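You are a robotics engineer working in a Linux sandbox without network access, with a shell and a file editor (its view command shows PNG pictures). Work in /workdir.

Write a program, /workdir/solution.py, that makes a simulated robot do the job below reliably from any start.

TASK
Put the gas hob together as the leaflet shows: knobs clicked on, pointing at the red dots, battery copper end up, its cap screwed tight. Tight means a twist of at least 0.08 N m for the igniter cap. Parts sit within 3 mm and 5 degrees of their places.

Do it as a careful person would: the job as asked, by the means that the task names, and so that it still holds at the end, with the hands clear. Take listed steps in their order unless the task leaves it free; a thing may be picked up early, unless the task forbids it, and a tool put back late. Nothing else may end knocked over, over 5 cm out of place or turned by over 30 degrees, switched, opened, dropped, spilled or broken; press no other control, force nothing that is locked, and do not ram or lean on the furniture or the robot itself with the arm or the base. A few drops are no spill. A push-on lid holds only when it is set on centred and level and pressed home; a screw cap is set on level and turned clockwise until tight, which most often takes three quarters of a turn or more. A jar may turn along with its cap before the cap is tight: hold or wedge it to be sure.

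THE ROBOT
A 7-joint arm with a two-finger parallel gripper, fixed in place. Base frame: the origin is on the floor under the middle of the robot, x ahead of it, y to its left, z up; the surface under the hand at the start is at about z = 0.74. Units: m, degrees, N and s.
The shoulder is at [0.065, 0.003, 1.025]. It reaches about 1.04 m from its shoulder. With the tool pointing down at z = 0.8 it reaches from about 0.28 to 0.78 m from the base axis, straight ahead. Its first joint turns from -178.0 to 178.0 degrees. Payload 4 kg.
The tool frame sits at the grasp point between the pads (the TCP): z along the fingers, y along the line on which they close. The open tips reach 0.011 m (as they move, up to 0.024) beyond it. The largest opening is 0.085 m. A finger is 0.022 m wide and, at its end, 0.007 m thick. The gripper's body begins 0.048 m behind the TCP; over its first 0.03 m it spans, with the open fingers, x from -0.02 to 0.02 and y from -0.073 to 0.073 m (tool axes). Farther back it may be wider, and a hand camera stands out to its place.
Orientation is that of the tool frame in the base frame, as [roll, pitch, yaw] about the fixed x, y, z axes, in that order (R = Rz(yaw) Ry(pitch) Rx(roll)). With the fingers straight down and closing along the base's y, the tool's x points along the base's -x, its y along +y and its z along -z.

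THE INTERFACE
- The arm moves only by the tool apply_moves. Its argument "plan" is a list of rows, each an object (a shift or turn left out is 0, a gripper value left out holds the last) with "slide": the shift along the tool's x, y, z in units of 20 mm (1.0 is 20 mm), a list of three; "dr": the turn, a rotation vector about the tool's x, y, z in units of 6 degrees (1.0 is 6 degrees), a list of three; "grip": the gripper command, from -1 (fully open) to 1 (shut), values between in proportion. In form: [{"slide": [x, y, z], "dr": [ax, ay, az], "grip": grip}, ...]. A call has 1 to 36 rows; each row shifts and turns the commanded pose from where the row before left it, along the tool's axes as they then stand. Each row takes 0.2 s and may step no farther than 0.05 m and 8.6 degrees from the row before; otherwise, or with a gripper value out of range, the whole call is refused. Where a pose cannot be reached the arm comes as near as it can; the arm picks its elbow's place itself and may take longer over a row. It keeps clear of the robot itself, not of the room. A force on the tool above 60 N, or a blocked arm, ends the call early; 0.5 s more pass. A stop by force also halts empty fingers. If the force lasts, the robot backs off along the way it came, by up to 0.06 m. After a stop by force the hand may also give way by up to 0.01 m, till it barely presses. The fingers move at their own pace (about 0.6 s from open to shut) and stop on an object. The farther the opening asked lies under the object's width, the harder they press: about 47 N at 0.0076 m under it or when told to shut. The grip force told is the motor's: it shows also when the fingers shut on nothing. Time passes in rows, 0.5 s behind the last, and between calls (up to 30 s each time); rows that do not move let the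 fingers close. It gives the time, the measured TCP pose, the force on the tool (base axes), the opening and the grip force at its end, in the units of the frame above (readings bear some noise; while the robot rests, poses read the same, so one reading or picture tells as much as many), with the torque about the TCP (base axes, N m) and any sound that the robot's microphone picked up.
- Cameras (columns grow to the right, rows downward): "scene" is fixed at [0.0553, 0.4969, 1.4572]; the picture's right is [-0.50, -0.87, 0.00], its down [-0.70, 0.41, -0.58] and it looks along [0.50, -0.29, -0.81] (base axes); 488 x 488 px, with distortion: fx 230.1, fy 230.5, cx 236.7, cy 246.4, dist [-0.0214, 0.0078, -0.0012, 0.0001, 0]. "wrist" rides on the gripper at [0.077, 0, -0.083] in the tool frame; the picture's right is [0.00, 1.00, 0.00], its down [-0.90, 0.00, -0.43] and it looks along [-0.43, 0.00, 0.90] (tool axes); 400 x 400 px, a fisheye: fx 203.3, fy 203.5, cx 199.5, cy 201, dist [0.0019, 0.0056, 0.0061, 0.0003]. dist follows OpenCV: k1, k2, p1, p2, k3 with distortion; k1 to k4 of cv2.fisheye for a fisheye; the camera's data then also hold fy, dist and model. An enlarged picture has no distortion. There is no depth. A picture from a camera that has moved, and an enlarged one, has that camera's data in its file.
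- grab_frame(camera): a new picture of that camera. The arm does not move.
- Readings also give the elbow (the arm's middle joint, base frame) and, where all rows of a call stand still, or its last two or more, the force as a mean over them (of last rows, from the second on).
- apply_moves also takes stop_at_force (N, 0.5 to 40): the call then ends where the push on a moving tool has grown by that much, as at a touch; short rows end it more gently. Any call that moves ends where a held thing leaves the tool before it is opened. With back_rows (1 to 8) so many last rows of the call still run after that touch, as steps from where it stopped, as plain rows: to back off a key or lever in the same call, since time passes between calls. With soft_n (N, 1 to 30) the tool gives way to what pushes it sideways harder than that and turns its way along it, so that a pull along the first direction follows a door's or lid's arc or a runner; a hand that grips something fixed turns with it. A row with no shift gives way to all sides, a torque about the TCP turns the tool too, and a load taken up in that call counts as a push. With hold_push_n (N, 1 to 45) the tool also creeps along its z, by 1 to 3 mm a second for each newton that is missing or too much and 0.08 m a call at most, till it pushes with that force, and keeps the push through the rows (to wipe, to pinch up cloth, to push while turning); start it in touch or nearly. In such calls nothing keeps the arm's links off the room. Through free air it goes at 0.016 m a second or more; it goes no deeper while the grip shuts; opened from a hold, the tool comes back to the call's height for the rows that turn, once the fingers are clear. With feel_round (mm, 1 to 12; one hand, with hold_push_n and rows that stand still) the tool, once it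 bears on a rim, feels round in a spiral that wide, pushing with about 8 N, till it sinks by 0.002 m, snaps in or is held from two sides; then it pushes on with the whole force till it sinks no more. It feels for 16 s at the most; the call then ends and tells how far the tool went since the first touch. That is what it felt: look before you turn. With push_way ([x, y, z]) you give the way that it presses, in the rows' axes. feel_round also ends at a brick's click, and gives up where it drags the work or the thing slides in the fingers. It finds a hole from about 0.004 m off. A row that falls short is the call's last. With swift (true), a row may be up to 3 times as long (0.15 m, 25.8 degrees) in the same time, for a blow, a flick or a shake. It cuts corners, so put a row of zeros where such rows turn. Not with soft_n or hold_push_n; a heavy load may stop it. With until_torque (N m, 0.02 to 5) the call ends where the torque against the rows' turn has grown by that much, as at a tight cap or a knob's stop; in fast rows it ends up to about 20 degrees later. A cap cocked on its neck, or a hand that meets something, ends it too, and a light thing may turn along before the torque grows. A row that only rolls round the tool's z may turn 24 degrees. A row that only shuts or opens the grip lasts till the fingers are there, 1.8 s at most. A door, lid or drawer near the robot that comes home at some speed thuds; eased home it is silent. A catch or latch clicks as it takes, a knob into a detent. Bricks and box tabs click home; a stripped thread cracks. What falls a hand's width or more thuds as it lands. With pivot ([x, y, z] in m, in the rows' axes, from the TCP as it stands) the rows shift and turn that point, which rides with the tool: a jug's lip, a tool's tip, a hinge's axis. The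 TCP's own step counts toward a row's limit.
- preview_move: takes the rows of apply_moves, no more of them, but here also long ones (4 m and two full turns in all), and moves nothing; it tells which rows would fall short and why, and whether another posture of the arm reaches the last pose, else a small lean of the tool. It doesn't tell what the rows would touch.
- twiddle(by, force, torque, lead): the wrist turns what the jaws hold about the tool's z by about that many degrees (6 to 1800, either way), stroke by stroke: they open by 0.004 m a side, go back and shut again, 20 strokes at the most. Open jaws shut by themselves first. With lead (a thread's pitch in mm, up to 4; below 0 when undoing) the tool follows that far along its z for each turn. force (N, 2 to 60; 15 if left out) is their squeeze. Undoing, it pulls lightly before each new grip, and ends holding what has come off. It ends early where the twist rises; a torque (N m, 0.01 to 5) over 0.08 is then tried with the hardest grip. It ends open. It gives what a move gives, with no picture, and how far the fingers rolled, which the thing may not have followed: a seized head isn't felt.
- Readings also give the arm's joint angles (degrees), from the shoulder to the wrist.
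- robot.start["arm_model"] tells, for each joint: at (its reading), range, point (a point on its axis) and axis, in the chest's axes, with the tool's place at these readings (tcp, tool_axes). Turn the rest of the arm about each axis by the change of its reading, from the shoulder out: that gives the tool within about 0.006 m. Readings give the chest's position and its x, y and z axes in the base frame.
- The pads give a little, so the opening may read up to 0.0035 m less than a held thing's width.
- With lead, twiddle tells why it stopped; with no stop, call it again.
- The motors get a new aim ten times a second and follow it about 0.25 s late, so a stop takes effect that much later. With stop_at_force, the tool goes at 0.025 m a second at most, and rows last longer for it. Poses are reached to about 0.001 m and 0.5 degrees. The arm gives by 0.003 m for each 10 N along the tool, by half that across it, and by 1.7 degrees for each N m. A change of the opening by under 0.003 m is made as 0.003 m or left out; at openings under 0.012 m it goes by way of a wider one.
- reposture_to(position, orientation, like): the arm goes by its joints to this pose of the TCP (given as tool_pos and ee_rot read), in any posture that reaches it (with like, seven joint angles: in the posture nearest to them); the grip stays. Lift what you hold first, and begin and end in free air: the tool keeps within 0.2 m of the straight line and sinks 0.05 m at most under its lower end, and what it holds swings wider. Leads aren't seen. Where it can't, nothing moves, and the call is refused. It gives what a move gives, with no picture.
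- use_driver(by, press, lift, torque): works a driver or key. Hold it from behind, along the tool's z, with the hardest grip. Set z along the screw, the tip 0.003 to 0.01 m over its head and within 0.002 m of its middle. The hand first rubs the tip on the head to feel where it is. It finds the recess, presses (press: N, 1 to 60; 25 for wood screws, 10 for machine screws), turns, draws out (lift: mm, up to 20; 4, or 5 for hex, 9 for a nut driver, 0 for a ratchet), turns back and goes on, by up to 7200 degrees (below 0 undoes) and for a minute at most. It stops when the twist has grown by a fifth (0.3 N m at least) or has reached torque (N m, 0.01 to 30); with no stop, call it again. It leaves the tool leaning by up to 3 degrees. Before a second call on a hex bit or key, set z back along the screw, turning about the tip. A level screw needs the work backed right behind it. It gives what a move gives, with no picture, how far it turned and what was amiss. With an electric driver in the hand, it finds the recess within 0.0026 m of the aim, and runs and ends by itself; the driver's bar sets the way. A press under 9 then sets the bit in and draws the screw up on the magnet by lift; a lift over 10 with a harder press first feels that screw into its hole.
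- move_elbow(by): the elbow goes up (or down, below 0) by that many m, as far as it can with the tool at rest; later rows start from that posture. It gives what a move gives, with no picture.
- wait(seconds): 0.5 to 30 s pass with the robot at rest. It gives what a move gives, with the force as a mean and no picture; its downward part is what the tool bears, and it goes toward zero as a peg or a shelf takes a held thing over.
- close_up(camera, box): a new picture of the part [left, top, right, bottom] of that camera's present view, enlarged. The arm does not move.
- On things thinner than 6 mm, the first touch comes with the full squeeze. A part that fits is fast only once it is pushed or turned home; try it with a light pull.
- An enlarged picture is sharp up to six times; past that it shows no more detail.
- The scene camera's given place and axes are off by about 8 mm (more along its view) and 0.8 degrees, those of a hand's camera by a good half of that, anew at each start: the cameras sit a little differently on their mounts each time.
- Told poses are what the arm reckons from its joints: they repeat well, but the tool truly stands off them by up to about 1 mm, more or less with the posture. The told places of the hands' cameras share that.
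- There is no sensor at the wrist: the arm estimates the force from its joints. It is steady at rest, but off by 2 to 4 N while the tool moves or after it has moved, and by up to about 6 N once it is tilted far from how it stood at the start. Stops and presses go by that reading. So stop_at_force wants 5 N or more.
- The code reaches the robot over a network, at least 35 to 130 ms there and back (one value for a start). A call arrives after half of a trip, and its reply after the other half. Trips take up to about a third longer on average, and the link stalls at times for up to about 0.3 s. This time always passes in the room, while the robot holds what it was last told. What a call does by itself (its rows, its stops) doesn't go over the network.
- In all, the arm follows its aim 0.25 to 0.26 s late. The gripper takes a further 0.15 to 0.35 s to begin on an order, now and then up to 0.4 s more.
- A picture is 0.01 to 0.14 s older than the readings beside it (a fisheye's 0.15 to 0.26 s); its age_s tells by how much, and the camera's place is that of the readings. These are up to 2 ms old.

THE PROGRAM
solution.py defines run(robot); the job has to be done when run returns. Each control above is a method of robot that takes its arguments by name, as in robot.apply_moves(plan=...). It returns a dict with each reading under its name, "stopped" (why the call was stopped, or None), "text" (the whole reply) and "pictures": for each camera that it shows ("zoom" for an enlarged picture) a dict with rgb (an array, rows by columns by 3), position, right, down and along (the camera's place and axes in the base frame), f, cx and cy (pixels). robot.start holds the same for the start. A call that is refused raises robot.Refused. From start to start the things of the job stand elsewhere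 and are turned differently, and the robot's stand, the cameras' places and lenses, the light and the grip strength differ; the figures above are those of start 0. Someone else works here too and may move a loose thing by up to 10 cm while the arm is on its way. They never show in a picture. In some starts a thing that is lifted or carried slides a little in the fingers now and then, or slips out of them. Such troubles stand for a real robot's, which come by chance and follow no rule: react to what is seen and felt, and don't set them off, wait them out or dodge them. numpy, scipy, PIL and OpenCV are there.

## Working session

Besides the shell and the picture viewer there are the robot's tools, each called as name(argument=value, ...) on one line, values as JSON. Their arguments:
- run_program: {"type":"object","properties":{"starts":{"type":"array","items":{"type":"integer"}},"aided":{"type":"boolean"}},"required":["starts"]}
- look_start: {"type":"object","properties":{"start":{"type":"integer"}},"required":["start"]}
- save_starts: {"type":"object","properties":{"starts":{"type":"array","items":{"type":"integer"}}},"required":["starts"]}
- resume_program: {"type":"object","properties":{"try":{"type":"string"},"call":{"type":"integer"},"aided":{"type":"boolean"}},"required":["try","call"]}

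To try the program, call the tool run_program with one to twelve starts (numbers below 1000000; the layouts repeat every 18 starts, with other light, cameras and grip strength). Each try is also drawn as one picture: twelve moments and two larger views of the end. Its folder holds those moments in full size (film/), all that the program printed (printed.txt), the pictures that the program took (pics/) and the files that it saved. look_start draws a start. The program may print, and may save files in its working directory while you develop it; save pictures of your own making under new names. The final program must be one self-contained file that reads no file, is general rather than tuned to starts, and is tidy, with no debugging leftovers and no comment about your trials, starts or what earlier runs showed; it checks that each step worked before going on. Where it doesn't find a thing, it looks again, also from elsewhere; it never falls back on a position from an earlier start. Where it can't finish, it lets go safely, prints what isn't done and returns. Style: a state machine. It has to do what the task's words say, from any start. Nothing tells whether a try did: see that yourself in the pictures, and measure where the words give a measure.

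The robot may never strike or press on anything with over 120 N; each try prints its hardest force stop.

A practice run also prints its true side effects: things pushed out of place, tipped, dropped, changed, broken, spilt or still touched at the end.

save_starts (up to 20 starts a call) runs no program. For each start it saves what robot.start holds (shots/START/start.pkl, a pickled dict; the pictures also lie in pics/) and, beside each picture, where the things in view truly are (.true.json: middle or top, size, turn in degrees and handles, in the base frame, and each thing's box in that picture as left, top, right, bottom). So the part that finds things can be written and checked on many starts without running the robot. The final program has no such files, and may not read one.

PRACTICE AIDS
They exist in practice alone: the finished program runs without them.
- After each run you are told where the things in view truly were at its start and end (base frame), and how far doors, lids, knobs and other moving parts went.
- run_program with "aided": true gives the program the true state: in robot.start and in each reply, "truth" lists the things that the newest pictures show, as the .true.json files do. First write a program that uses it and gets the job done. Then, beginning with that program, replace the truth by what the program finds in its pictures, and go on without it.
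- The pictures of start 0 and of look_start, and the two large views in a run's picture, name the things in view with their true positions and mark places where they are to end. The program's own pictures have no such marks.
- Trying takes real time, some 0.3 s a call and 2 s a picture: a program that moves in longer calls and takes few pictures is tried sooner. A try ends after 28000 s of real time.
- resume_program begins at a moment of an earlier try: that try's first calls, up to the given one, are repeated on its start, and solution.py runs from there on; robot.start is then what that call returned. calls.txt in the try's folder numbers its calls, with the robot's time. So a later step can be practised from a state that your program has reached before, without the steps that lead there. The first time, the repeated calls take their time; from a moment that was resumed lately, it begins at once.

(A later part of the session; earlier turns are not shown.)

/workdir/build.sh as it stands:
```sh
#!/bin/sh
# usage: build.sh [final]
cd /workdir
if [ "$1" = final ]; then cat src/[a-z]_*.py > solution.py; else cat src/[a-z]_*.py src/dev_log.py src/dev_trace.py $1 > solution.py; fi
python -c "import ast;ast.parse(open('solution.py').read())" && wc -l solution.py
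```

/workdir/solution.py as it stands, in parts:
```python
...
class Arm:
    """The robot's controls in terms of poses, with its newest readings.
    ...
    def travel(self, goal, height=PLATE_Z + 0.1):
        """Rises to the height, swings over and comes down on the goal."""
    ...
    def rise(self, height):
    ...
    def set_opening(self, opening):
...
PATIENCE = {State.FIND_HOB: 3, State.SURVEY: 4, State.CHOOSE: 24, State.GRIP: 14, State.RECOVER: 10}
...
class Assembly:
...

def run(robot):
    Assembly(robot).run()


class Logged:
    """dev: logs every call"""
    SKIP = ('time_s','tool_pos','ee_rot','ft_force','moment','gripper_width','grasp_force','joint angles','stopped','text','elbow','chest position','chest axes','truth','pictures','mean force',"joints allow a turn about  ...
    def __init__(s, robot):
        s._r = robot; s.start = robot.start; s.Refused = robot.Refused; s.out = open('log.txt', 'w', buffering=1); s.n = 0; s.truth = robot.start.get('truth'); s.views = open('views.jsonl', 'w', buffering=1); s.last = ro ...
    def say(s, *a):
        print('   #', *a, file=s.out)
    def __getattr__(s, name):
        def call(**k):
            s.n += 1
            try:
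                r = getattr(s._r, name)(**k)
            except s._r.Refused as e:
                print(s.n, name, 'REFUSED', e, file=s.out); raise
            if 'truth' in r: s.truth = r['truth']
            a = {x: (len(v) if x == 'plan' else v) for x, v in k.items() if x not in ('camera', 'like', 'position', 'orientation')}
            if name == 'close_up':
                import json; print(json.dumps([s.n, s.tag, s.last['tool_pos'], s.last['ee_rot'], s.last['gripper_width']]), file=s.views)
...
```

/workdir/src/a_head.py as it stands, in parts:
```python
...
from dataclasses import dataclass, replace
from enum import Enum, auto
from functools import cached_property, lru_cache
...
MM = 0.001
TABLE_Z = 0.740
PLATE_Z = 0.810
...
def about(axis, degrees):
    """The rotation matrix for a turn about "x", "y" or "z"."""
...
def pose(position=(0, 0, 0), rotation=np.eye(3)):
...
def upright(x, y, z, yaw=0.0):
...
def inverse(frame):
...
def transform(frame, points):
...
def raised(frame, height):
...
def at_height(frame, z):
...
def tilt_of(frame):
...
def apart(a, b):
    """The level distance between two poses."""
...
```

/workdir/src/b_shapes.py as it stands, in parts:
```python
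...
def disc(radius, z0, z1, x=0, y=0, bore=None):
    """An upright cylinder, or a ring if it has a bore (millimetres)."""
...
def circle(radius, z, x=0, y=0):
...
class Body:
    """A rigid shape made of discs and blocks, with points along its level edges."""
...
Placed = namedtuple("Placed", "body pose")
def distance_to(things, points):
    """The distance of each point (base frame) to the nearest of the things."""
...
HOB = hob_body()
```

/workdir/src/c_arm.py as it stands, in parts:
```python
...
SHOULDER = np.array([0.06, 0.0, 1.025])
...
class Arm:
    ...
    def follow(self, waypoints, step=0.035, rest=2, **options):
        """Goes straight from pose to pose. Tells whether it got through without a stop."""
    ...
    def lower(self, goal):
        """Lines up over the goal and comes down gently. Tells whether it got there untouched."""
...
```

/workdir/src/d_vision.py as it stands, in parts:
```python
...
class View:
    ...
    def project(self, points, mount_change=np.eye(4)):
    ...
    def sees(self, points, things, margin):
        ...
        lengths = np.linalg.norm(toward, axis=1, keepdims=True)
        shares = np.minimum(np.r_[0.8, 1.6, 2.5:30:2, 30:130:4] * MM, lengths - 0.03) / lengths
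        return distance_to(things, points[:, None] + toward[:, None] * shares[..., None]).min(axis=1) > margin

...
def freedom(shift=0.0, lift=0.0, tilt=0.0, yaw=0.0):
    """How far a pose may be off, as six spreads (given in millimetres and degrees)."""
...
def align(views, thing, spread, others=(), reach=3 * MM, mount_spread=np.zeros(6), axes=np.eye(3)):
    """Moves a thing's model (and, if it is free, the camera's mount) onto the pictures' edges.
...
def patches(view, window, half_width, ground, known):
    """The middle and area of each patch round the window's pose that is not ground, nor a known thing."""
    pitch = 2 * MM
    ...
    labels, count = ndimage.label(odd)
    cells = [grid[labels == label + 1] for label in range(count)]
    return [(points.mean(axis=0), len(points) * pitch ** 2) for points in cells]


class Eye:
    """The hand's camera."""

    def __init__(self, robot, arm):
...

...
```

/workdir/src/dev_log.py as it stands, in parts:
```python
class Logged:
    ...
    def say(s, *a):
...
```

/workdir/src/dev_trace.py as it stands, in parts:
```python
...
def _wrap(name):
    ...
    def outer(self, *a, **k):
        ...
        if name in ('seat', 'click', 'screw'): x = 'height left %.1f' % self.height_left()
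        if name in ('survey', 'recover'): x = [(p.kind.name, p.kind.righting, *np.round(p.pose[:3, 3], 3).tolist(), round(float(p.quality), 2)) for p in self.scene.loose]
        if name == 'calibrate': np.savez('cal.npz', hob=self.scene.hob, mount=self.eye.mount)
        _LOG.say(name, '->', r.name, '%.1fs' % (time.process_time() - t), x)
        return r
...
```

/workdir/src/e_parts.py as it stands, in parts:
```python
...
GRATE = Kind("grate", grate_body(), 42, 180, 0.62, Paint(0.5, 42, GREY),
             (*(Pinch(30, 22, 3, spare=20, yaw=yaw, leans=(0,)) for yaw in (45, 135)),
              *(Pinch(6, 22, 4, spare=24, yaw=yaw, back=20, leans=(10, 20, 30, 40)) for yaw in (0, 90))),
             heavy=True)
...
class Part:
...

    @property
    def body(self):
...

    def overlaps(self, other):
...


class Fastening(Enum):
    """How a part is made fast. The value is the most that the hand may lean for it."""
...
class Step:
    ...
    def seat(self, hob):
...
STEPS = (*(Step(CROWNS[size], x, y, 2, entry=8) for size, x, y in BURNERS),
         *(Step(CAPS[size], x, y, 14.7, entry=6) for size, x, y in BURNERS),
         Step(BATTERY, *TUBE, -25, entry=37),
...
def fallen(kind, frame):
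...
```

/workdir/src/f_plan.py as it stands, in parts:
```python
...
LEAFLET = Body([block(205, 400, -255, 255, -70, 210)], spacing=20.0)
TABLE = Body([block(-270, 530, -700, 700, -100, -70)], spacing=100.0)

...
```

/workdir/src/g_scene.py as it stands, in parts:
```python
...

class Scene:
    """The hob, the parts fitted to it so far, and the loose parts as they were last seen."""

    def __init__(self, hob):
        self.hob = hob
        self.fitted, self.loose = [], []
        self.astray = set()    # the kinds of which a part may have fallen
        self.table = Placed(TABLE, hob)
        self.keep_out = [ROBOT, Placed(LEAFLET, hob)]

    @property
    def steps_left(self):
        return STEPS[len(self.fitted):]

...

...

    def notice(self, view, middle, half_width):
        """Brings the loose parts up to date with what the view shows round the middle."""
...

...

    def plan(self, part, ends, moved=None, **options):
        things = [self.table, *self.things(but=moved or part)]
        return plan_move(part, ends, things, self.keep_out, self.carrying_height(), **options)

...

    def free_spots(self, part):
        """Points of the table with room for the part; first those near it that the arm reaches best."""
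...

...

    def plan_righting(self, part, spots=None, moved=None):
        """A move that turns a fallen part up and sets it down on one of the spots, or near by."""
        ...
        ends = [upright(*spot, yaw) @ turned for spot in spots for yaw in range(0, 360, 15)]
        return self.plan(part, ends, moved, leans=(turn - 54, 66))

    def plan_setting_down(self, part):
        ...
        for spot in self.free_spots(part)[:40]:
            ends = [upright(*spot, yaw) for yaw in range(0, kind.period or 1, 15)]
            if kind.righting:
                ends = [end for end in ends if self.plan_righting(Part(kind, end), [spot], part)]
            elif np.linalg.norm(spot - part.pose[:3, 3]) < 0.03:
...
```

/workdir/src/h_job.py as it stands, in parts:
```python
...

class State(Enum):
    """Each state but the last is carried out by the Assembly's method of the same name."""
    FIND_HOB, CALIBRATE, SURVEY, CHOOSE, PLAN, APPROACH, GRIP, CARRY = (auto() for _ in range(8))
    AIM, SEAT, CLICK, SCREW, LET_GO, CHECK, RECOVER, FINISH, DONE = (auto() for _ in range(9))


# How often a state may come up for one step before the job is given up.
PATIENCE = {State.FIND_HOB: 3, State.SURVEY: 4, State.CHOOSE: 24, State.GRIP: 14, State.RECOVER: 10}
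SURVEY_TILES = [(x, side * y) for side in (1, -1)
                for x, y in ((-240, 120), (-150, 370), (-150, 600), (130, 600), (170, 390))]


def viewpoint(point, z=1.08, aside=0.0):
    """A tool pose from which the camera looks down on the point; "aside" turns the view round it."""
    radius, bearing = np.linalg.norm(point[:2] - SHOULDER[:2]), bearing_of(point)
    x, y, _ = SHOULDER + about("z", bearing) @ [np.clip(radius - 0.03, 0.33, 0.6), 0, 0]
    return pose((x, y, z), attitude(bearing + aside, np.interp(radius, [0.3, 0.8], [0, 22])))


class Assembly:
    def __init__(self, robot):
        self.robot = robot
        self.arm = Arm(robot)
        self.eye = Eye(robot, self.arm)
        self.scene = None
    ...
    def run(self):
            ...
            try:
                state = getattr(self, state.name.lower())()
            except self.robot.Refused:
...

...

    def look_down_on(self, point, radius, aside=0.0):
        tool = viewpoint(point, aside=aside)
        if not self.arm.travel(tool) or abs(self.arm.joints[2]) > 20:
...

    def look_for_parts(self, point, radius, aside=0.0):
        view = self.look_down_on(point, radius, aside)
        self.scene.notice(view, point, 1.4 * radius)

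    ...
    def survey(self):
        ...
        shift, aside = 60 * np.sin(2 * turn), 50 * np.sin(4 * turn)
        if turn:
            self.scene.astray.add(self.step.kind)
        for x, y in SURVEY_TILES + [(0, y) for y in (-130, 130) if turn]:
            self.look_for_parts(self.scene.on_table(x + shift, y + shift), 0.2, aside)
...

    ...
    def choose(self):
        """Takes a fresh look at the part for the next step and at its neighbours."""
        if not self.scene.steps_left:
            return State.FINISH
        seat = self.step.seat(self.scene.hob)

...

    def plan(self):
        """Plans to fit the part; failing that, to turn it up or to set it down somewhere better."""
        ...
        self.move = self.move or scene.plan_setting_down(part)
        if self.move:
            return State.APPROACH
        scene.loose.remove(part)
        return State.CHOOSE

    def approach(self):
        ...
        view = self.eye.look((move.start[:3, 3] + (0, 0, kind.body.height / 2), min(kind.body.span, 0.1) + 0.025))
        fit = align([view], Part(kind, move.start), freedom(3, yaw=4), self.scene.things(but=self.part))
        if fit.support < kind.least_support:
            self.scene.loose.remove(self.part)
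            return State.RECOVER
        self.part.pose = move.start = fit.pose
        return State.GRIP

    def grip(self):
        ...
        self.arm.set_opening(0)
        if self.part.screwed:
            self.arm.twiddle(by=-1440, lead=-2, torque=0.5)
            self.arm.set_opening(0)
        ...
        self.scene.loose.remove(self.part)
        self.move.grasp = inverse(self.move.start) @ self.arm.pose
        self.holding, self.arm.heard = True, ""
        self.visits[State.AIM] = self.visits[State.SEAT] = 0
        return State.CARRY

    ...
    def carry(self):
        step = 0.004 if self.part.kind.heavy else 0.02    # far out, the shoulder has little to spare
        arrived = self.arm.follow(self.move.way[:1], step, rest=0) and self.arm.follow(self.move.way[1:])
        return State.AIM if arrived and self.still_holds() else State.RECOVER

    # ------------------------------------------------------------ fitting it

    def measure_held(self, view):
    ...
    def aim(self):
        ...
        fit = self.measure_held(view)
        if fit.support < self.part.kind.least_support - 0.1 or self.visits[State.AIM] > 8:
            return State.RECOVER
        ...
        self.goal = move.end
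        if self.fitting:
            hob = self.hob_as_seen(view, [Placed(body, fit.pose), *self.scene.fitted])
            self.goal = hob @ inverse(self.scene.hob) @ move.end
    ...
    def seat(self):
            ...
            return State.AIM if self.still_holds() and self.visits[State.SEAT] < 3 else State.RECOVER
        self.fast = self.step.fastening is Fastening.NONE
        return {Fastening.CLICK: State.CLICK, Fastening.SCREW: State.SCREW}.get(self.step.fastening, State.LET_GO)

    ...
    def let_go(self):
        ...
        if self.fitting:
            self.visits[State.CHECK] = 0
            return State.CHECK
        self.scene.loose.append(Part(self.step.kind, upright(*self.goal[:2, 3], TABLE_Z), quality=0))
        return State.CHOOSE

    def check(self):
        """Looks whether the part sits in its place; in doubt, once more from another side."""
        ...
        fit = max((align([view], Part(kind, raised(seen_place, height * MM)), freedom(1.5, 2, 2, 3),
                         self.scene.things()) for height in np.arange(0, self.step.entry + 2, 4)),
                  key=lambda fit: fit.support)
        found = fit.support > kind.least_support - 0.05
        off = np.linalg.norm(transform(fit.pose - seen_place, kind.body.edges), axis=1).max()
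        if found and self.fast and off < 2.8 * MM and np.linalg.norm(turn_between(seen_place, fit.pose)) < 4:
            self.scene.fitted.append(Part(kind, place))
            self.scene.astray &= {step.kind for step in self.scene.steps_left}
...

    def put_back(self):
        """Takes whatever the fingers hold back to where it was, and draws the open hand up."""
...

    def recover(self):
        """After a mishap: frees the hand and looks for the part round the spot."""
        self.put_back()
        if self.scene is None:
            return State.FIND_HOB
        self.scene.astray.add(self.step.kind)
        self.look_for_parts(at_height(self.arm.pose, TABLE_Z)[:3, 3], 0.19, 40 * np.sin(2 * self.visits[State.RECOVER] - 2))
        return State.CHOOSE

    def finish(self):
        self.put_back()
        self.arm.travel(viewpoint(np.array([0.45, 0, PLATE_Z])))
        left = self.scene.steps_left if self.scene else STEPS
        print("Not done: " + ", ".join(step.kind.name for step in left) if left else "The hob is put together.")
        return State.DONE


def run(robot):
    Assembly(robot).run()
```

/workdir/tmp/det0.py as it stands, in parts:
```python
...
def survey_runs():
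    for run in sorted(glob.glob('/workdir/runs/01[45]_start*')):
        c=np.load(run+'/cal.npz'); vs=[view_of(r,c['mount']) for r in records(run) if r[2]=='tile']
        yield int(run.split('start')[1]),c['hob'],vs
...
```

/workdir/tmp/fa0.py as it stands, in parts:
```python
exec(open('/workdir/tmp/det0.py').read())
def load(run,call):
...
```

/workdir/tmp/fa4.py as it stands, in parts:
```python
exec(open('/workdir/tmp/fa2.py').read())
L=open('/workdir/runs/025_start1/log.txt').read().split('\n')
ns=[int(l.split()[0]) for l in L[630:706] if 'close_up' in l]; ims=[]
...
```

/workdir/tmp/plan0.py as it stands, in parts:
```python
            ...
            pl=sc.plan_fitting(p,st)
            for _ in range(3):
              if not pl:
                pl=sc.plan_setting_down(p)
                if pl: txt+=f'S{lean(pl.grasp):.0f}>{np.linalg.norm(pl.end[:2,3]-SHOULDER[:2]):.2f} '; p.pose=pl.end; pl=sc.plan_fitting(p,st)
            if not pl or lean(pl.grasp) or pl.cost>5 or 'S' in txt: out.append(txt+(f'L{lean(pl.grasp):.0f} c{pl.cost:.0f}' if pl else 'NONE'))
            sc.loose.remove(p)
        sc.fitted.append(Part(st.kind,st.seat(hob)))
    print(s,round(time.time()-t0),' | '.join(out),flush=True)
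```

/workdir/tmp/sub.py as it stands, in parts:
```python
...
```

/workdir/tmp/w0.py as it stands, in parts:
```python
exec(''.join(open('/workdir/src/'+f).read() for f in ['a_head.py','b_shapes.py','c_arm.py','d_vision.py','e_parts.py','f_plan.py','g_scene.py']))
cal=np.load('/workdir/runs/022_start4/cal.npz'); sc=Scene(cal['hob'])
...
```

```bash
cd /workdir; cat > tmp/ed.py <<'EOF'
exec(open('/workdir/tmp/sub.py').read())
cut('g_scene.py','class Scene:','    @property','''class Scene:
    """The hob, the parts fitted to it so far, and the loose parts as they were last seen."""

    def __init__(self, hob):
        self.hob = hob
        self.table = Placed(TABLE, hob)
        self.keep_out = [ROBOT, Placed(LEAFLET, hob)]
        self.fitted, self.loose = [], []
        self.lost_at = None                       # where the next step's part has left the hand
        self.suspects, self.examined = [], []     # what may be that part; where it is not

''')
cut('g_scene.py','    def notice(','    def plan(self','''    def add_fitted(self, part):
        self.fitted.append(part)
        self.lost_at, self.suspects, self.examined = None, [], []

    def lose_part(self, frame):
        """Notes that the next step's part may lie in any way, somewhere round this pose."""
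        below = upright(*frame[:2, 3], PLATE_Z)
        over_hob = distance_to([Placed(HOB, self.hob)], below[None, :3, 3]) < MM
        self.lost_at = below if over_hob else at_height(below, TABLE_Z)
        self.suspects, self.examined = [], []
        self.suspect(self.lost_at, quality=0)

    def suspect(self, frame, quality):
        kind = self.steps_left[0].kind
        if not kind.heavy and all(apart(frame, part.pose) > SAME_SPOT for part in self.suspects + self.examined):
            self.suspects.append(Part(kind, frame, quality))

    def dismiss(self, part):
        """Forgets what was taken for such a part at its spot."""
        self.examined.append(part)
        self.loose, self.suspects = (
            [other for other in parts if other.kind.name != part.kind.name or apart(other.pose, part.pose) > SAME_SPOT]
            for parts in (self.loose, self.suspects))

    def likeliest(self, near):
        """The best bet for the next step's part, near a pose; or None."""
        parts = [part for part in self.loose + self.suspects if part.kind.name == self.steps_left[0].kind.name]
        return min(parts, key=lambda part: apart(part.pose, near) - 0.3 * part.quality, default=None)

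    def in_doubt(self, part):
        return self.lost_at is not None and part.quality < 0.85 and not part.kind.heavy

    def notice(self, view, middle, half_width):
        """Brings the loose parts up to date with what the view shows round the middle."""
        def gone(part):
            fit = align([view], part, freedom(2, yaw=3), self.things(but=part))
            return fit.shown > 0.75 and fit.support < part.kind.least_support - 0.1

        hob, searching = Placed(HOB, self.hob), self.lost_at is not None
        grounds = [(self.table, upright(*middle[:2], TABLE_Z))] + [(hob, upright(*middle[:2], PLATE_Z))] * searching
        needed = Counter(step.kind for step in self.steps_left)
        parts = [part for part in self.loose if not gone(part)]
        for kind, (ground, window) in product(needed, grounds):
            if ground is self.table or kind is self.steps_left[0].kind:
                parts += [part for part in recognise(view, kind, window, half_width, [hob])
                          if distance_to([ground], part.pose[None, :3, 3]) < MM]
        self.loose = []
        solid = [part for part in self.fitted if part.kind is not GRATE]
        for part in sorted(parts, key=lambda part: -part.quality):
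            # A fallen part may pass for a part of another kind, but then that kind has one too many.
            if not any(part.overlaps(other) for other in self.loose + solid) and (needed[part.kind] or not searching):
                self.loose.append(part)
                needed[part.kind] -= 1
        for ground, window in grounds if searching else ():
            for point in patches(view, window, half_width, ground, self.things() + self.keep_out):
                self.suspect(pose(point), quality=0.5)

''')
cut('g_scene.py','    def free_spots(','    def plan_righting','''    def has_room(self, thing, moved, margin):
        """Whether the thing would stand so far from the table's edges and from all but the moved part."""
        below = transform(raised(thing.pose, -0.2), thing.body.edges)
        return (distance_to([self.table], below).max() < -margin
                and clearance(thing, self.things(but=moved) + self.keep_out) > margin)

    def free_spots(self, part):
        """Points of the table with room for the part; first those near it that the arm reaches best."""
        def awkwardness(point):
            return abs(np.linalg.norm(point[:2] - SHOULDER[:2]) - 0.55)

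        here, room = part.pose[:3, 3], Body([disc(min(part.body.span, 0.1) / MM, 0, 20)], spacing=10.0)
        spots = [self.on_table(x, side * y) for x, side, y in product(range(-210, 100, 30), (-1, 1), range(330, 640, 30))]
        spots = [spot for spot in spots if awkwardness(spot) < max(0.1, awkwardness(here) - 0.05)
                 and self.has_room(Placed(room, pose(spot)), part, 0.04)]
        return sorted(spots, key=lambda spot: awkwardness(spot) + 0.1 * np.linalg.norm(spot - here))

''')
sub('g_scene.py','''            ends = [upright(*spot, yaw) for yaw in range(0, kind.period or 1, 15)]
''','''            ends = [upright(*spot, yaw) for yaw in range(0, kind.period or 1, 15)]
            ends = [end for end in ends if self.has_room(Part(kind, end), part, 0.02)]
''')
sub('g_scene.py','class Scene:','SAME_SPOT = 0.03\n\n\nclass Scene:')
sub('f_plan.py','-700, 700, -100, -70)','-700, 700, -470, -70)')

sub('d_vision.py','"""The middle and area of each patch round','"""The middle of each patch round')
cut('d_vision.py','    cells = [grid[labels == label + 1]','\n\nclass Eye','''    return [grid[labels == label + 1].mean(axis=0) for label in range(count)]
''')

cut('h_job.py','class State(Enum):','# How often','''class State(Enum):
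    """Each state but the last is carried out by the Assembly's method of that name."""
    FIND_HOB = "find_hob"
    CALIBRATE = "calibrate"
    SURVEY = "survey"
    CHOOSE = "choose"
    PLAN = "plan"
    APPROACH = "approach"
    GRIP = "grip"
    CARRY = "carry"
    AIM = "aim"
    SEAT = "seat"
    CLICK = "click"
    SCREW = "screw"
    LET_GO = "let_go"
    CHECK = "check"
    RECOVER = "recover"
    SEARCH = "search"
    EXAMINE = "examine"
    FINISH = "finish"
    DONE = "done"


''')
sub('h_job.py','State.CHOOSE: 24,','State.CHOOSE: 50,')
sub('h_job.py','getattr(self, state.name.lower())()','getattr(self, state.value)()')
sub('a_head.py','from enum import Enum, auto','from enum import Enum')
sub('h_job.py','''    def look_down_on(self, point, radius, aside=0.0):
        tool = viewpoint(point, aside=aside)''','''    def look_down_on(self, point, radius, **how):
        tool = viewpoint(point, **how)''')
sub('h_job.py','view = self.look_down_on(point, radius, aside)','view = self.look_down_on(point, radius, aside=aside)')
sub('h_job.py','''        if turn:
            self.scene.astray.add(self.step.kind)
        for x, y in SURVEY_TILES + [(0, y) for y in (-130, 130) if turn]:''','''        if turn and self.scene.lost_at is None:
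            self.scene.lose_part(self.step.seat(self.scene.hob))
        self.scene.examined = []
        for x, y in SURVEY_TILES + [(0, y) for y in (-130, 130) if self.scene.lost_at is not None]:''')
cut('h_job.py','        if not self.scene.steps_left:\n            return State.FINISH\n        seat','    def plan(self)','''        scene = self.scene
        if not scene.steps_left:
            return State.FINISH
        self.part = known = scene.likeliest(self.step.seat(scene.hob) if scene.lost_at is None else scene.lost_at)
        if known is None:
            return State.SURVEY
        if scene.in_doubt(known):
            return State.EXAMINE
        self.look_for_parts(known.pose[:3, 3], 0.13 + 0.6 * known.body.span)
        self.part = scene.likeliest(known.pose)
        still_there = self.part and apart(self.part.pose, known.pose) < 0.05 and not scene.in_doubt(self.part)
        return State.PLAN if still_there else State.CHOOSE

''')
sub('h_job.py','''        if self.part.screwed:
''','''        if self.step.fastening is Fastening.SCREW and apart(self.part.pose, self.step.seat(self.scene.hob)) < 0.01:
''')
cut('h_job.py','        arrived = self.arm.follow(self.move.way[:1], step','\n    # ------------------------------------------------------------ fitting it','''        for _ in range(3):
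            lifted = self.arm.follow(self.move.way[:1], step, rest=0)
            if "blocked" not in self.arm.stopped:
                break
        arrived = lifted and self.arm.follow(self.move.way[1:])
        return State.AIM if arrived and self.still_holds() else State.RECOVER
''')
sub('h_job.py','if fit.support < self.part.kind.least_support - 0.1 or self.visits[State.AIM] > 8:','if fit.support < 0.45 or self.visits[State.AIM] > 8:')
cut('h_job.py','''        if self.fitting:
            self.visits[State.CHECK] = 0''','    def check(self)','''        self.visits[State.CHECK] = 0
        return State.CHECK if self.fitting else State.SEARCH

''')
cut('h_job.py','            self.scene.fitted.append(Part(kind, place))','    def put_back','''            self.scene.add_fitted(Part(kind, place))
            self.visits.clear()
            return State.CHOOSE
        if not again:
            return State.CHECK
        if not found:
            return State.SEARCH
        self.part = Part(kind, fit.pose, quality=0.5)
        self.scene.loose.append(self.part)
        return State.PLAN

    # ------------------------------------------------------------ mishaps and the end

''')
cut('h_job.py','    def recover(self):','    def finish','''    def recover(self):
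        self.put_back()
        return State.SEARCH if self.scene else State.FIND_HOB

    def search(self):
        """Looks for a part that has left the hand, round the spot where it did; each time from another side."""
        self.scene.lose_part(self.arm.pose)
        self.look_for_parts(self.scene.lost_at[:3, 3], 0.19, 40 * np.sin(2 * self.visits[State.SEARCH] - 2))
        return State.CHOOSE

    def examine(self):
        """Looks closely, from two sides, whether something is the lost part, and how it lies."""
        scene, kind, spot = self.scene, self.step.kind, self.part.pose[:3, 3]
        scene.dismiss(self.part)
        views = [self.look_down_on(spot + (0, 0, 0.015), kind.body.span + 0.045, z=spot[2] + 0.23, aside=aside)
                 for aside in (-60, 60)]
        self.part = recognise_in_any_pose(views, kind, spot, [scene.table, *scene.things()])
        if self.part is None:
            return State.CHOOSE
        scene.dismiss(self.part)
        scene.loose.append(self.part)
        return State.PLAN

''')
sub('dev_trace.py',"if name in ('survey', 'recover'): x = [(p.kind.name, p.kind.righting, *np.round(p.pose[:3, 3], 3).tolist(), round(float(p.quality), 2)) for p in self.scene.loose]",
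"""if name in ('survey', 'search'): x = [(p.kind.name, p.kind.righting, *np.round(p.pose[:3, 3], 3).tolist(), round(float(p.quality), 2)) for p in self.scene.loose if name == 'survey' or p.kind.name == self.step.kind.name], 'SUS', [np.round(p.pose[:3, 3], 3).tolist() for p in self.scene.suspects]
        if name == 'examine': p = self.part; x = p and (p.kind.name, round(p.kind.righting), round(tilt_of(p.body.frame)) if p.kind.righting else round(tilt_of(p.pose)), *np.round(p.pose[:3, 3], 3).tolist(), round(float(p.quality), 2))""")
EOF
python tmp/ed.py; ./build.sh; sed -n '/def recognise_in_any_pose/,/^def settled/p' src/e_parts.py
```

```text
1558 solution.py
def recognise_in_any_pose(views, kind, spot, others):
    """The part of a kind that lies in whatever way round the spot, on its level or over it; or None."""
    def merit(fit):
        return fit.support + 0.15 * max(kind.paint.share(view, fit.pose) for view in views)

    body = kind.body
    shifts = np.array(list(product(range(-24, 25, 3), range(-24, 25, 3), range(0, 29, 4)))) * MM
    rotations = [about("z", yaw) @ about("y", tilt) @ about("z", roll - yaw) for tilt in range(0, 181, 15)
                 for yaw in range(0, 360, round(15 / max(np.sin(np.radians(tilt)), 0.01)))
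                 for roll in range(0, kind.period // 2 or 1, 30)]
    guesses = [best_shift(views, Placed(body, pose(spot) @ body.resting(rotation, (0, 0, body.height / 2))), shifts)
               for rotation in rotations]
    fits = [align(views, Placed(body, guess), freedom(3, 3, 8, 8), others, 4 * MM)
            for _, guess in sorted(guesses, key=lambda guess: -guess[0])[:40]]
    fits = [fit for fit in fits if fit.shown > 0.5 and fit.support > 0.55
            and abs(distance_to(others, transform(fit.pose, body.edges)).min()) < 6 * MM]
    if not fits:
        return None
    frame = settled(body, max(fits, key=merit).pose)
    if tilt_of(frame) > 15:
        return fallen(kind, frame)
    frame = along_the_pointer(views[0], frame) if kind is KNOB else frame
    return None if frame is None else Part(kind, frame)


def settled(body, frame):
```

```bash
cd /workdir; cat > tmp/ed.py <<'EOF'
exec(open('/workdir/tmp/sub.py').read())
sub('g_scene.py','''    def plan(self, part, ends, moved=None, **options):
        things = [self.table, *self.things(but=moved or part)]
        return plan_move(part, ends, things, self.keep_out, self.carrying_height(), **options)''','''    def plan(self, part, ends, **options):
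        return plan_move(part, ends, [self.table, *self.things()], self.keep_out, self.carrying_height(), **options)''')
sub('g_scene.py','''    def has_room(self, thing, moved, margin):
        """Whether the thing would stand so far from the table's edges and from all but the moved part."""''','''    def has_room(self, thing, margin):
        """Whether the thing would stand so far from the table's edges and from all else."""''')
sub('g_scene.py','self.things(but=moved) + self.keep_out) > margin','self.things() + self.keep_out) > margin')
sub('g_scene.py','pose(spot)), part, 0.04)','pose(spot)), 0.04)')
sub('g_scene.py','Part(kind, end), part, 0.02)','Part(kind, end), 0.02)')
sub('g_scene.py','def plan_righting(self, part, spots=None, moved=None):','def plan_righting(self, part, spots=None):')
sub('g_scene.py','self.plan(part, ends, moved, leans','self.plan(part, ends, leans')
sub('g_scene.py','Part(kind, end), [spot], part)','Part(kind, end), [spot])')
sub('h_job.py','''        still_there = self.part and apart(self.part.pose, known.pose) < 0.05 and not scene.in_doubt(self.part)
        return State.PLAN if still_there else State.CHOOSE
''','''        if self.part is None or apart(self.part.pose, known.pose) > 0.05 or scene.in_doubt(self.part):
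            return State.CHOOSE
        scene.loose.remove(self.part)
        return State.PLAN
''')
sub('h_job.py','''        if self.move:
            return State.APPROACH
        scene.loose.remove(part)
        return State.CHOOSE
''','''        return State.APPROACH if self.move else State.CHOOSE
''')
sub('h_job.py','''self.scene.things(but=self.part))
        if fit.support < kind.least_support:
            self.scene.loose.remove(self.part)
''','''self.scene.things())
        if fit.support < kind.least_support:
''')
sub('h_job.py','''        self.scene.loose.remove(self.part)
        self.move.grasp = inverse(self.move.start) @ self.arm.pose
        self.holding, self.arm.heard = True, ""
        self.visits[State.AIM] = self.visits[State.SEAT] = 0
''','''        self.move.grasp = inverse(self.move.start) @ self.arm.pose
        self.holding, self.fast, self.arm.heard = True, self.step.fastening is Fastening.NONE, ""
        self.visits[State.AIM] = self.visits[State.SEAT] = self.visits[State.CHECK] = 0
''')
sub('h_job.py','''        self.fast = self.step.fastening is Fastening.NONE
        return {''','''        return {''')
sub('h_job.py','''        self.visits[State.CHECK] = 0
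        return State.CHECK if self.fitting''','''        return State.CHECK if self.fitting''')
sub('h_job.py','''        if not found:
            return State.SEARCH
        self.part = Part(kind, fit.pose, quality=0.5)
        self.scene.loose.append(self.part)
        return State.PLAN
''','''        self.part = Part(kind, fit.pose)
        return State.PLAN if found else State.SEARCH
''')
sub('h_job.py','''        scene.dismiss(self.part)
        scene.loose.append(self.part)
        return State.PLAN''','''        scene.dismiss(self.part)
        return State.PLAN''')
sub('h_job.py','''    def recover(self):
        self.put_back()
''','''    def recover(self):
        """Frees the hand. A part that has slipped out over its seat may well sit in it."""
        was_fitting = self.holding and self.fitting
        self.put_back()
        if was_fitting and apart(self.arm.pose @ inverse(self.move.grasp), self.move.end) < 0.02:
            return State.CHECK
''')
cut('e_parts.py','    shifts = np.array(list(product(range(-24','    guesses = [best_shift','''    shifts = np.array(list(product(range(-24, 25, 3), range(-24, 25, 3), range(0, 45, 4)))) * MM
    rotations = [about("z", yaw) @ about("y", tilt) @ about("z", roll - yaw)
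                 for tilt in range(0, 181 if kind.waist else 16, 15)
                 for yaw in range(0, 360, round(15 / max(np.sin(np.radians(tilt)), 0.01)))
                 for roll in np.arange(0, min(kind.period, 180) or 1, np.degrees(9 * MM / body.span))]
''')
sub('e_parts.py','''    if tilt_of(frame) > 15:
        return fallen(kind, frame)''','''    if tilt_of(frame) > 15 and kind.waist:
        return fallen(kind, frame)''')
sub('dev_trace.py',"        _LOG.say(name, '->'","        _LOG.say(name, '->'")
EOF
python tmp/ed.py; ./build.sh; cat > tmp/su0.py <<'EOF'
exec(open('/workdir/tmp/det0.py').read())
def load(run,call):
    run=glob.glob('/workdir/runs/'+run.replace('_','_start'))[0]; c=np.load(run+'/cal.npz')
    return view_of([r for r in records(run) if r[1]>=call][0],c['mount']),c['hob']
def show(cases,cols=3,scale=1):
  ims=[]
  for run,call,n in cases:
    v,hob=load(run,call); sc=Scene(hob); t=time.time(); m=ground(v,TABLE_Z)
    for s in STEPS[:n]: sc.add_fitted(Part(s.kind,s.seat(hob)))
    sc.lose_part(pose(m)); sc.suspects=[]
    sc.notice(v,m,0.27); 
    print(run,call,'%.1fs'%(time.time()-t),[(p.kind.name,*np.round(p.pose[:3,3],3).tolist(),round(float(p.quality),2)) for p in sc.loose], [np.round(p.pose[:3,3],3).tolist() for p in sc.suspects])
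    im=draw(v,sc.loose,scale=scale)
    for p in sc.suspects:
        q=v.project(p.pose[:3,3])*scale; cv2.circle(im,(int(q.real),int(q.imag)),4,(0,0,255),-1)
    ims.append(im)
  sheet(ims,cols)
if sys.argv[0].endswith('su0.py'):
    for run in ('027_start6','027_start10','027_start13'): print(run,[(r[1],r[2]) for r in records('/workdir/runs/'+run) if r[2] in('recover',)], [r[1] for r in records('/workdir/runs/'+run) if r[2] in('survey',)])
EOF
python tmp/su0.py
```

```text
1553 solution.py
027_start6 [(56, 'recover'), (251, 'recover'), (260, 'recover')] [13, 15, 17, 19, 21, 23, 26, 28, 30, 32, 262, 264, 266, 268, 270, 273, 276, 278, 280, 282, 285, 288, 290, 292, 294, 297, 300, 302, 304, 306, 308, 310, 319, 321, 323, 325, 327, 330, 332, 334, 336, 338, 340, 342, 346, 349, 351, 353, 355, 358, 360, 362, 364, 366, 368, 370]
027_start10 [(45, 'recover')] [13, 15, 17, 19, 21, 24, 26, 28, 30, 32, 47, 49, 51, 53, 55, 58, 61, 63, 65, 67, 69, 71, 74, 77, 79, 81, 83, 86, 88, 90, 92, 94, 96, 98, 100, 103, 105, 107, 109, 112, 114, 116, 118, 120, 122, 124]
027_start13 [(85, 'recover'), (266, 'recover')] [13, 15, 17, 19, 21, 24, 27, 29, 31, 33, 316, 318, 320, 322, 324, 327, 329, 332, 334, 336, 339, 341, 343, 345, 347, 349, 352, 354, 356, 358, 360, 362, 365, 367, 369, 371, 373, 376, 378, 380, 382, 384, 386, 388, 390, 393, 395, 397, 399, 402, 404, 406, 408, 410, 412, 414]
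```

```bash
cd /workdir; cat > tmp/su1.py <<'EOF'
exec(open('/workdir/tmp/su0.py').read())
show([('027_10',45,0),('027_10',67,0),('027_10',69,0),('027_6',251,11),('027_6',282,11),('027_6',285,11)])
EOF
python tmp/su1.py
```

```text
027_10 45 5.3s [('knob', 0.393, 0.371, 0.74, 0.83), ('small crown', 0.3, 0.179, 0.74, 0.76)] [[0.375, 0.238, 0.74], [0.534, 0.352, 0.74]]
027_10 67 3.3s [('grate', 0.626, -0.442, 0.74, 0.82)] [[0.621, -0.253, 0.81]]
027_10 69 3.8s [] [[0.546, -0.359, 0.74], [0.69, -0.102, 0.74], [0.545, 0.071, 0.81]]
027_6 251 1.0s [] [[0.391, 0.366, 0.74], [0.285, 0.458, 0.74], [0.416, 0.557, 0.74]]
027_6 282 2.3s [('grate', 0.643, -0.419, 0.74, 0.98)] []
027_6 285 4.1s [] []
```

View /workdir/tmp/m.png

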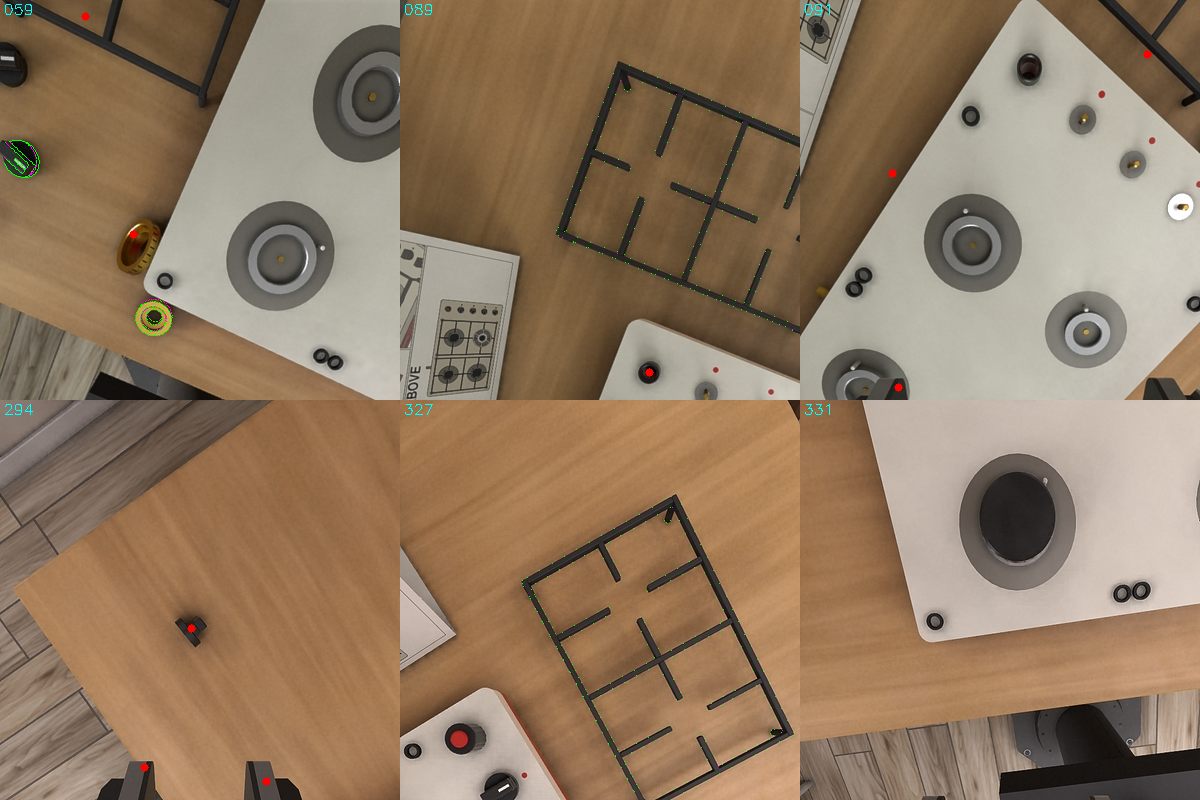

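```bash
cd /workdir; cat > tmp/ed.py <<'EOF'
exec(open('/workdir/tmp/sub.py').read())
sub('d_vision.py','''        shares = np.minimum(np.r_[0.8, 1.6, 2.5:30:2, 30:130:4] * MM, lengths - 0.03) / lengths
''','''        near_point = np.minimum(np.r_[0.8, 1.6, 2.5:30:2, 30:130:4] * MM, lengths - 0.03)
        near_fingers = np.maximum(lengths - np.r_[90:130:4] * MM, 0.8 * MM)
        shares = np.hstack([near_point, near_fingers]) / lengths
''')
EOF
python tmp/ed.py
cat > tmp/res.py <<'EOF'
# usage: res.py RUN(027_10) nfitted STATE [stop_after_n_fitted] [extra code] -> builds solution.py that resumes
import sys,glob,re,ast,os,numpy as np
run=glob.glob('/workdir/runs/'+sys.argv[1].replace('_','_start'))[0]; c=np.load(run+'/cal.npz'); n=int(sys.argv[2]); stop=int(sys.argv[4]) if len(sys.argv)>4 else 99
line=[l for l in open(run+'/log.txt') if 'survey -> ' in l][0]
loose=re.findall(r"\('([a-z ]+)', [\d.]+, ([-\d.]+), ([-\d.]+), ([-\d.]+), ([\d.]+)\)",line)
open('/workdir/tmp/res_gen.py','w').write(f'''
def run(robot):
    global _LOG
    _LOG = r = Logged(robot)
    a = Assembly.__new__(Assembly); a.robot = r; a.arm = Arm(r); a.arm.asked_opening = a.arm.opening
    a.eye = Eye.__new__(Eye); a.eye.robot, a.eye.arm = r, a.arm
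    a.eye.lens = dict(f=203.3, cx=199.5, cy=201, rgb=np.zeros((400, 1))); a.eye.mount = np.array({c['mount'].tolist()}); hob = np.array({c['hob'].tolist()})
    np.savez('cal.npz', hob=hob, mount=a.eye.mount)
    a.scene = sc = Scene(hob); a.visits = Counter(); a.part = a.move = a.goal = None; a.fitting = a.holding = a.fast = False
    for s in STEPS[:{n}]: sc.add_fitted(Part(s.kind, s.seat(hob)))
    here = a.arm.pose
    a.arm.set_opening(0.085); a.arm.rise(max(0.95 - here[2, 3], 0))
    for x, y in SURVEY_TILES: a.look_for_parts(sc.on_table(x, y), 0.2)
    a.arm.travel(at_height(here, 0.95))
    {sys.argv[5] if len(sys.argv)>5 else 'pass'}
    state = State.{sys.argv[3]}
    while state is not State.DONE:
        a.visits[state] += 1
        if a.visits[state] > PATIENCE.get(state, np.inf) or len(sc.fitted) >= {stop}: state = State.FINISH
        state = getattr(a, state.value)()
''')
os.system('/workdir/build.sh tmp/res_gen.py')
EOF
grep -n "" runs/027_start10/log.txt | sed -n '/^[0-9]*:38 /,/^[0-9]*:46 /p' | cut -c1-200; sed -n 36,47p runs/027_start10/calls.txt | cut -c1-150; python tmp/res.py 027_10 0 SEARCH 1
```

```text
47:38 apply plan=16 stop_at_force=6 t87.4 [336.9, 278.7, 762.9] [-179.8, 0.0, 44.9] F [0.3, 1.3, 0.6] M [-0.19, 0.01, 0.01] w 75.9 g 0.1 q [44, 38, -1, 117, 1, 25, -1]  
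48:39 apply plan=3 t89.1 [337.1, 279.0, 762.9] [-179.8, 0.1, 44.9] F [-0.4, 0.7, 0.3] M [-0.03, -0.12, -0.12] w 60.0 g 37.7 q [44, 38, -1, 117, 1, 25, -1]  
49:   # grip -> CARRY 0.0s 
50:40 apply plan=6 t90.9 [338.0, 280.2, 867.7] [-179.8, 0.1, 44.9] F [0.8, -0.3, -1.1] M [0.18, 0.26, -0.4] w 60.0 g 37.7 q [44, 25, -2, 111, 1, 44, -1]  
51:41 apply plan=8 t92.5 [399.9, 167.4, 867.9] [179.7, -0.1, 26.4] F [-0.3, 0.9, 0.4] M [0.01, 0.04, -0.23] w 8.7 g 0.1 q [29, 23, 4, 115, -2, 42, 2] stopped in row 4: the held thing left the tool; th
52:   # carry -> RECOVER 0.0s 
53:42 apply plan=3 t94.7 [399.7, 167.3, 867.8] [179.7, -0.1, 26.4] F [0.0, 1.1, 0.5] M [-0.04, 0.09, -0.26] w 75.9 g 0.1 q [29, 23, 4, 115, -2, 42, 2]  
54:43 apply plan=5 t96.2 [399.8, 167.2, 909.8] [179.7, -0.1, 26.4] F [0.1, -0.1, -0.1] M [0.2, 0.09, -0.27] w 75.9 g 0.1 q [30, 19, 4, 111, -1, 50, 2]  
55:44 apply plan=9 t98.6 [373.0, 153.6, 1079.9] [179.9, -3.6, 26.3] F [-1.0, 0.6, 0.1] M [-0.04, -0.11, -0.27] w 75.9 g 0.1 q [29, 3, 4, 98, 0, 76, 0]  
56:45 close_up {'box': [114, 54, 286, 226]}
57:   # recover -> CHOOSE 4.2s [('igniter cap', 0, 0.528, -0.62, 0.74, 1.0), ('battery', 0, 0.422, -0.52, 0.74, 0.99), ('grate', 0, 0.656, 0.323, 0.74, 0.98), ('grate', 0, 0.627, -0.441, 0.74, 0.96), 
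58:   # choose -> SURVEY 0.0s 
59:46 apply plan=7 t104.8 [355.6, 145.4, 1079.9] [-179.9, -0.3, -11.8] F [0.4, 0.7, 0.6] M [0.02, 0.17, -0.16] w 75.9 g 0.0 q [30, 2, 4, 98, 0, 80, -38]  
36 83.5 s apply_moves
37 83.6 s close_up
38 87.4 s apply_moves
39 89.1 s apply_moves
40 90.9 s apply_moves
41 92.5 s apply_moves
42 94.7 s apply_moves
43 96.2 s apply_moves
44 98.6 s apply_moves
45 98.7 s close_up
46 104.8 s apply_moves
47 104.9 s close_up
1575 solution.py
```

resume_program(try="027_start10", call=43)

```text
start 10: the program ran to its end; ended at 300 s after 76 calls; force stops 0; side effects: none; picture: runs/028_start10/film.png
truly, at the start (base frame, m): large burner crown middle [0.338, 0.28, 0.749], turned -68.0 degrees; large burner cap middle [0.37, -0.46, 0.747], turned -175.0 degrees; medium burner crown middle [0.305, 0.425, 0.749], turned -65.0 degrees; medium burner cap middle [0.427, -0.357, 0.747], turned -86.0 degrees; small burner crown middle [0.3, 0.179, 0.749], turned -8.0 degrees; small burner cap middle [0.285, -0.332, 0.747], turned -123.0 degrees; medium burner crown middle [0.485, 0.475, 0.749], turned 7.0 degrees; medium burner cap middle [0.292, -0.435, 0.747], turned 89.0 degrees; pan grate middle [0.657, 0.324, 0.761], turned -87.0 degrees; pan grate middle [0.627, -0.442, 0.761], turned -90.0 degrees; coffee pot trivet middle [0.356, -0.646, 0.746], turned 112.0 degrees; igniter battery middle [0.422, -0.52, 0.765], turned 124.0 degrees; hob knob middle [0.394, 0.371, 0.751], turned -107.0 degrees; hob knob middle [0.467, 0.405, 0.751], turned -68.0 degrees; hob knob middle [0.378, 0.548, 0.751], turned 160.0 degrees; hob knob middle [0.567, 0.527, 0.751], turned 89.0 degrees
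truly, at the end (base frame, m): large burner crown middle [0.426, 0.094, 0.821], turned 131.0 degrees; large burner cap middle [0.37, -0.46, 0.747], turned -175.0 degrees; medium burner crown middle [0.305, 0.425, 0.749], turned -65.0 degrees; medium burner cap middle [0.427, -0.357, 0.747], turned -86.0 degrees; small burner crown middle [0.3, 0.179, 0.749], turned -8.0 degrees; small burner cap middle [0.285, -0.332, 0.747], turned -123.0 degrees; medium burner crown middle [0.485, 0.475, 0.749], turned 7.0 degrees; medium burner cap middle [0.292, -0.435, 0.747], turned 89.0 degrees; pan grate middle [0.657, 0.324, 0.761], turned -87.0 degrees; pan grate middle [0.627, -0.442, 0.761], turned -90.0 degrees; coffee pot trivet middle [0.356, -0.646, 0.746], turned 112.0 degrees; igniter battery middle [0.422, -0.52, 0.765], turned 124.0 degrees; hob knob middle [0.394, 0.371, 0.751], turned -107.0 degrees; hob knob middle [0.467, 0.405, 0.751], turned -68.0 degrees; hob knob middle [0.378, 0.548, 0.751], turned 160.0 degrees; hob knob middle [0.567, 0.527, 0.751], turned 89.0 degrees
Not done: medium crown, medium crown, small crown, large cap, medium cap, medium cap, small cap, battery, igniter cap, knob, knob, knob, knob, grate, grate, trivet
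```

```bash
cd /workdir; grep '#' runs/028_start10/log.txt | cut -c1-260
```

```text
   # search -> CHOOSE 9.6s ([], 'SUS', [[0.4, 0.168, 0.81], [0.366, 0.225, 0.74]])
   # choose -> EXAMINE 0.0s 
   # examine -> PLAN 6.7s ('large crown', 50, 57, 0.369, 0.225, 0.74, 1.0)
   # plan -> APPROACH 0.3s ==== large crown/50 at [0.369, 0.225, 0.74] fitting False pinch w60 yaw0 lean -2 cost 4.3
   # approach fit s0.89 v0.77 d [-0.1, 1.2, 0.0] r [0.0, 0.0, 0.3]
   # approach -> GRIP 0.1s 
   # grip -> CARRY 0.0s 
   # carry -> AIM 0.0s 
   # held s0.81 v1.00 d [-1.5, -0.1, 0.8] r [-0.1, 6.1, -0.6]
   # aim -> AIM 0.1s 
   # held s0.94 v1.00 d [-2.3, -0.2, -0.3] r [0.3, 2.1, -0.2]
   # aim -> SEAT 0.1s 
   # seat -> LET_GO 0.0s height left 1.0
   # let_go -> SEARCH 0.0s 
   # search -> CHOOSE 4.9s ([('large crown', 0, 0.407, 0.279, 0.74, 0.81)], 'SUS', [[0.409, 0.279, 0.74]])
   # choose -> EXAMINE 0.0s 
   # examine -> PLAN 7.7s ('large crown', 0, 0, 0.407, 0.279, 0.74, 1.0)
   # plan -> APPROACH 0.6s ==== large crown at [0.407, 0.279, 0.74] fitting True pinch w60 yaw0 lean 0 cost 3.2
   # approach fit s0.00 v1.00 d [0.0, 0.0, 0.0] r [0.0, 0.0, 0.0]
   # approach -> RECOVER 0.1s 
   # recover -> SEARCH 0.0s 
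   # search -> CHOOSE 5.4s ([('large crown', 0, 0.482, 0.254, 0.74, 0.83)], 'SUS', [[0.407, 0.279, 0.74]])
   # choose -> EXAMINE 0.0s 
   # examine -> PLAN 8.4s ('large crown', 0, 0, 0.482, 0.254, 0.74, 1.0)
   # plan -> APPROACH 2.1s ==== large crown at [0.482, 0.254, 0.74] fitting True pinch w60 yaw0 lean 40 cost 20.0
   # approach fit s0.90 v1.00 d [-0.6, 0.1, 0.0] r [0.0, 0.0, 0.0]
   # approach -> GRIP 0.1s 
   # grip -> CARRY 0.0s 
   # carry -> AIM 0.0s 
   # held s0.99 v0.97 d [-0.3, -0.2, -0.3] r [0.0, -0.5, 0.0]
   # hob_as_seen fit s1.00 v0.06 d [-0.4, 0.0, -0.2] r [0.0, 0.0, 0.0]
   # aim -> SEAT 0.1s 
   # seat -> LET_GO 0.0s height left 3.7
   # let_go -> CHECK 0.0s 
   # hob_as_seen fit s0.99 v0.09 d [-0.1, 0.0, -0.3] r [0.0, 0.0, 0.1]
   # check -> CHOOSE 0.1s 
   # finish -> DONE 0.0s 
```

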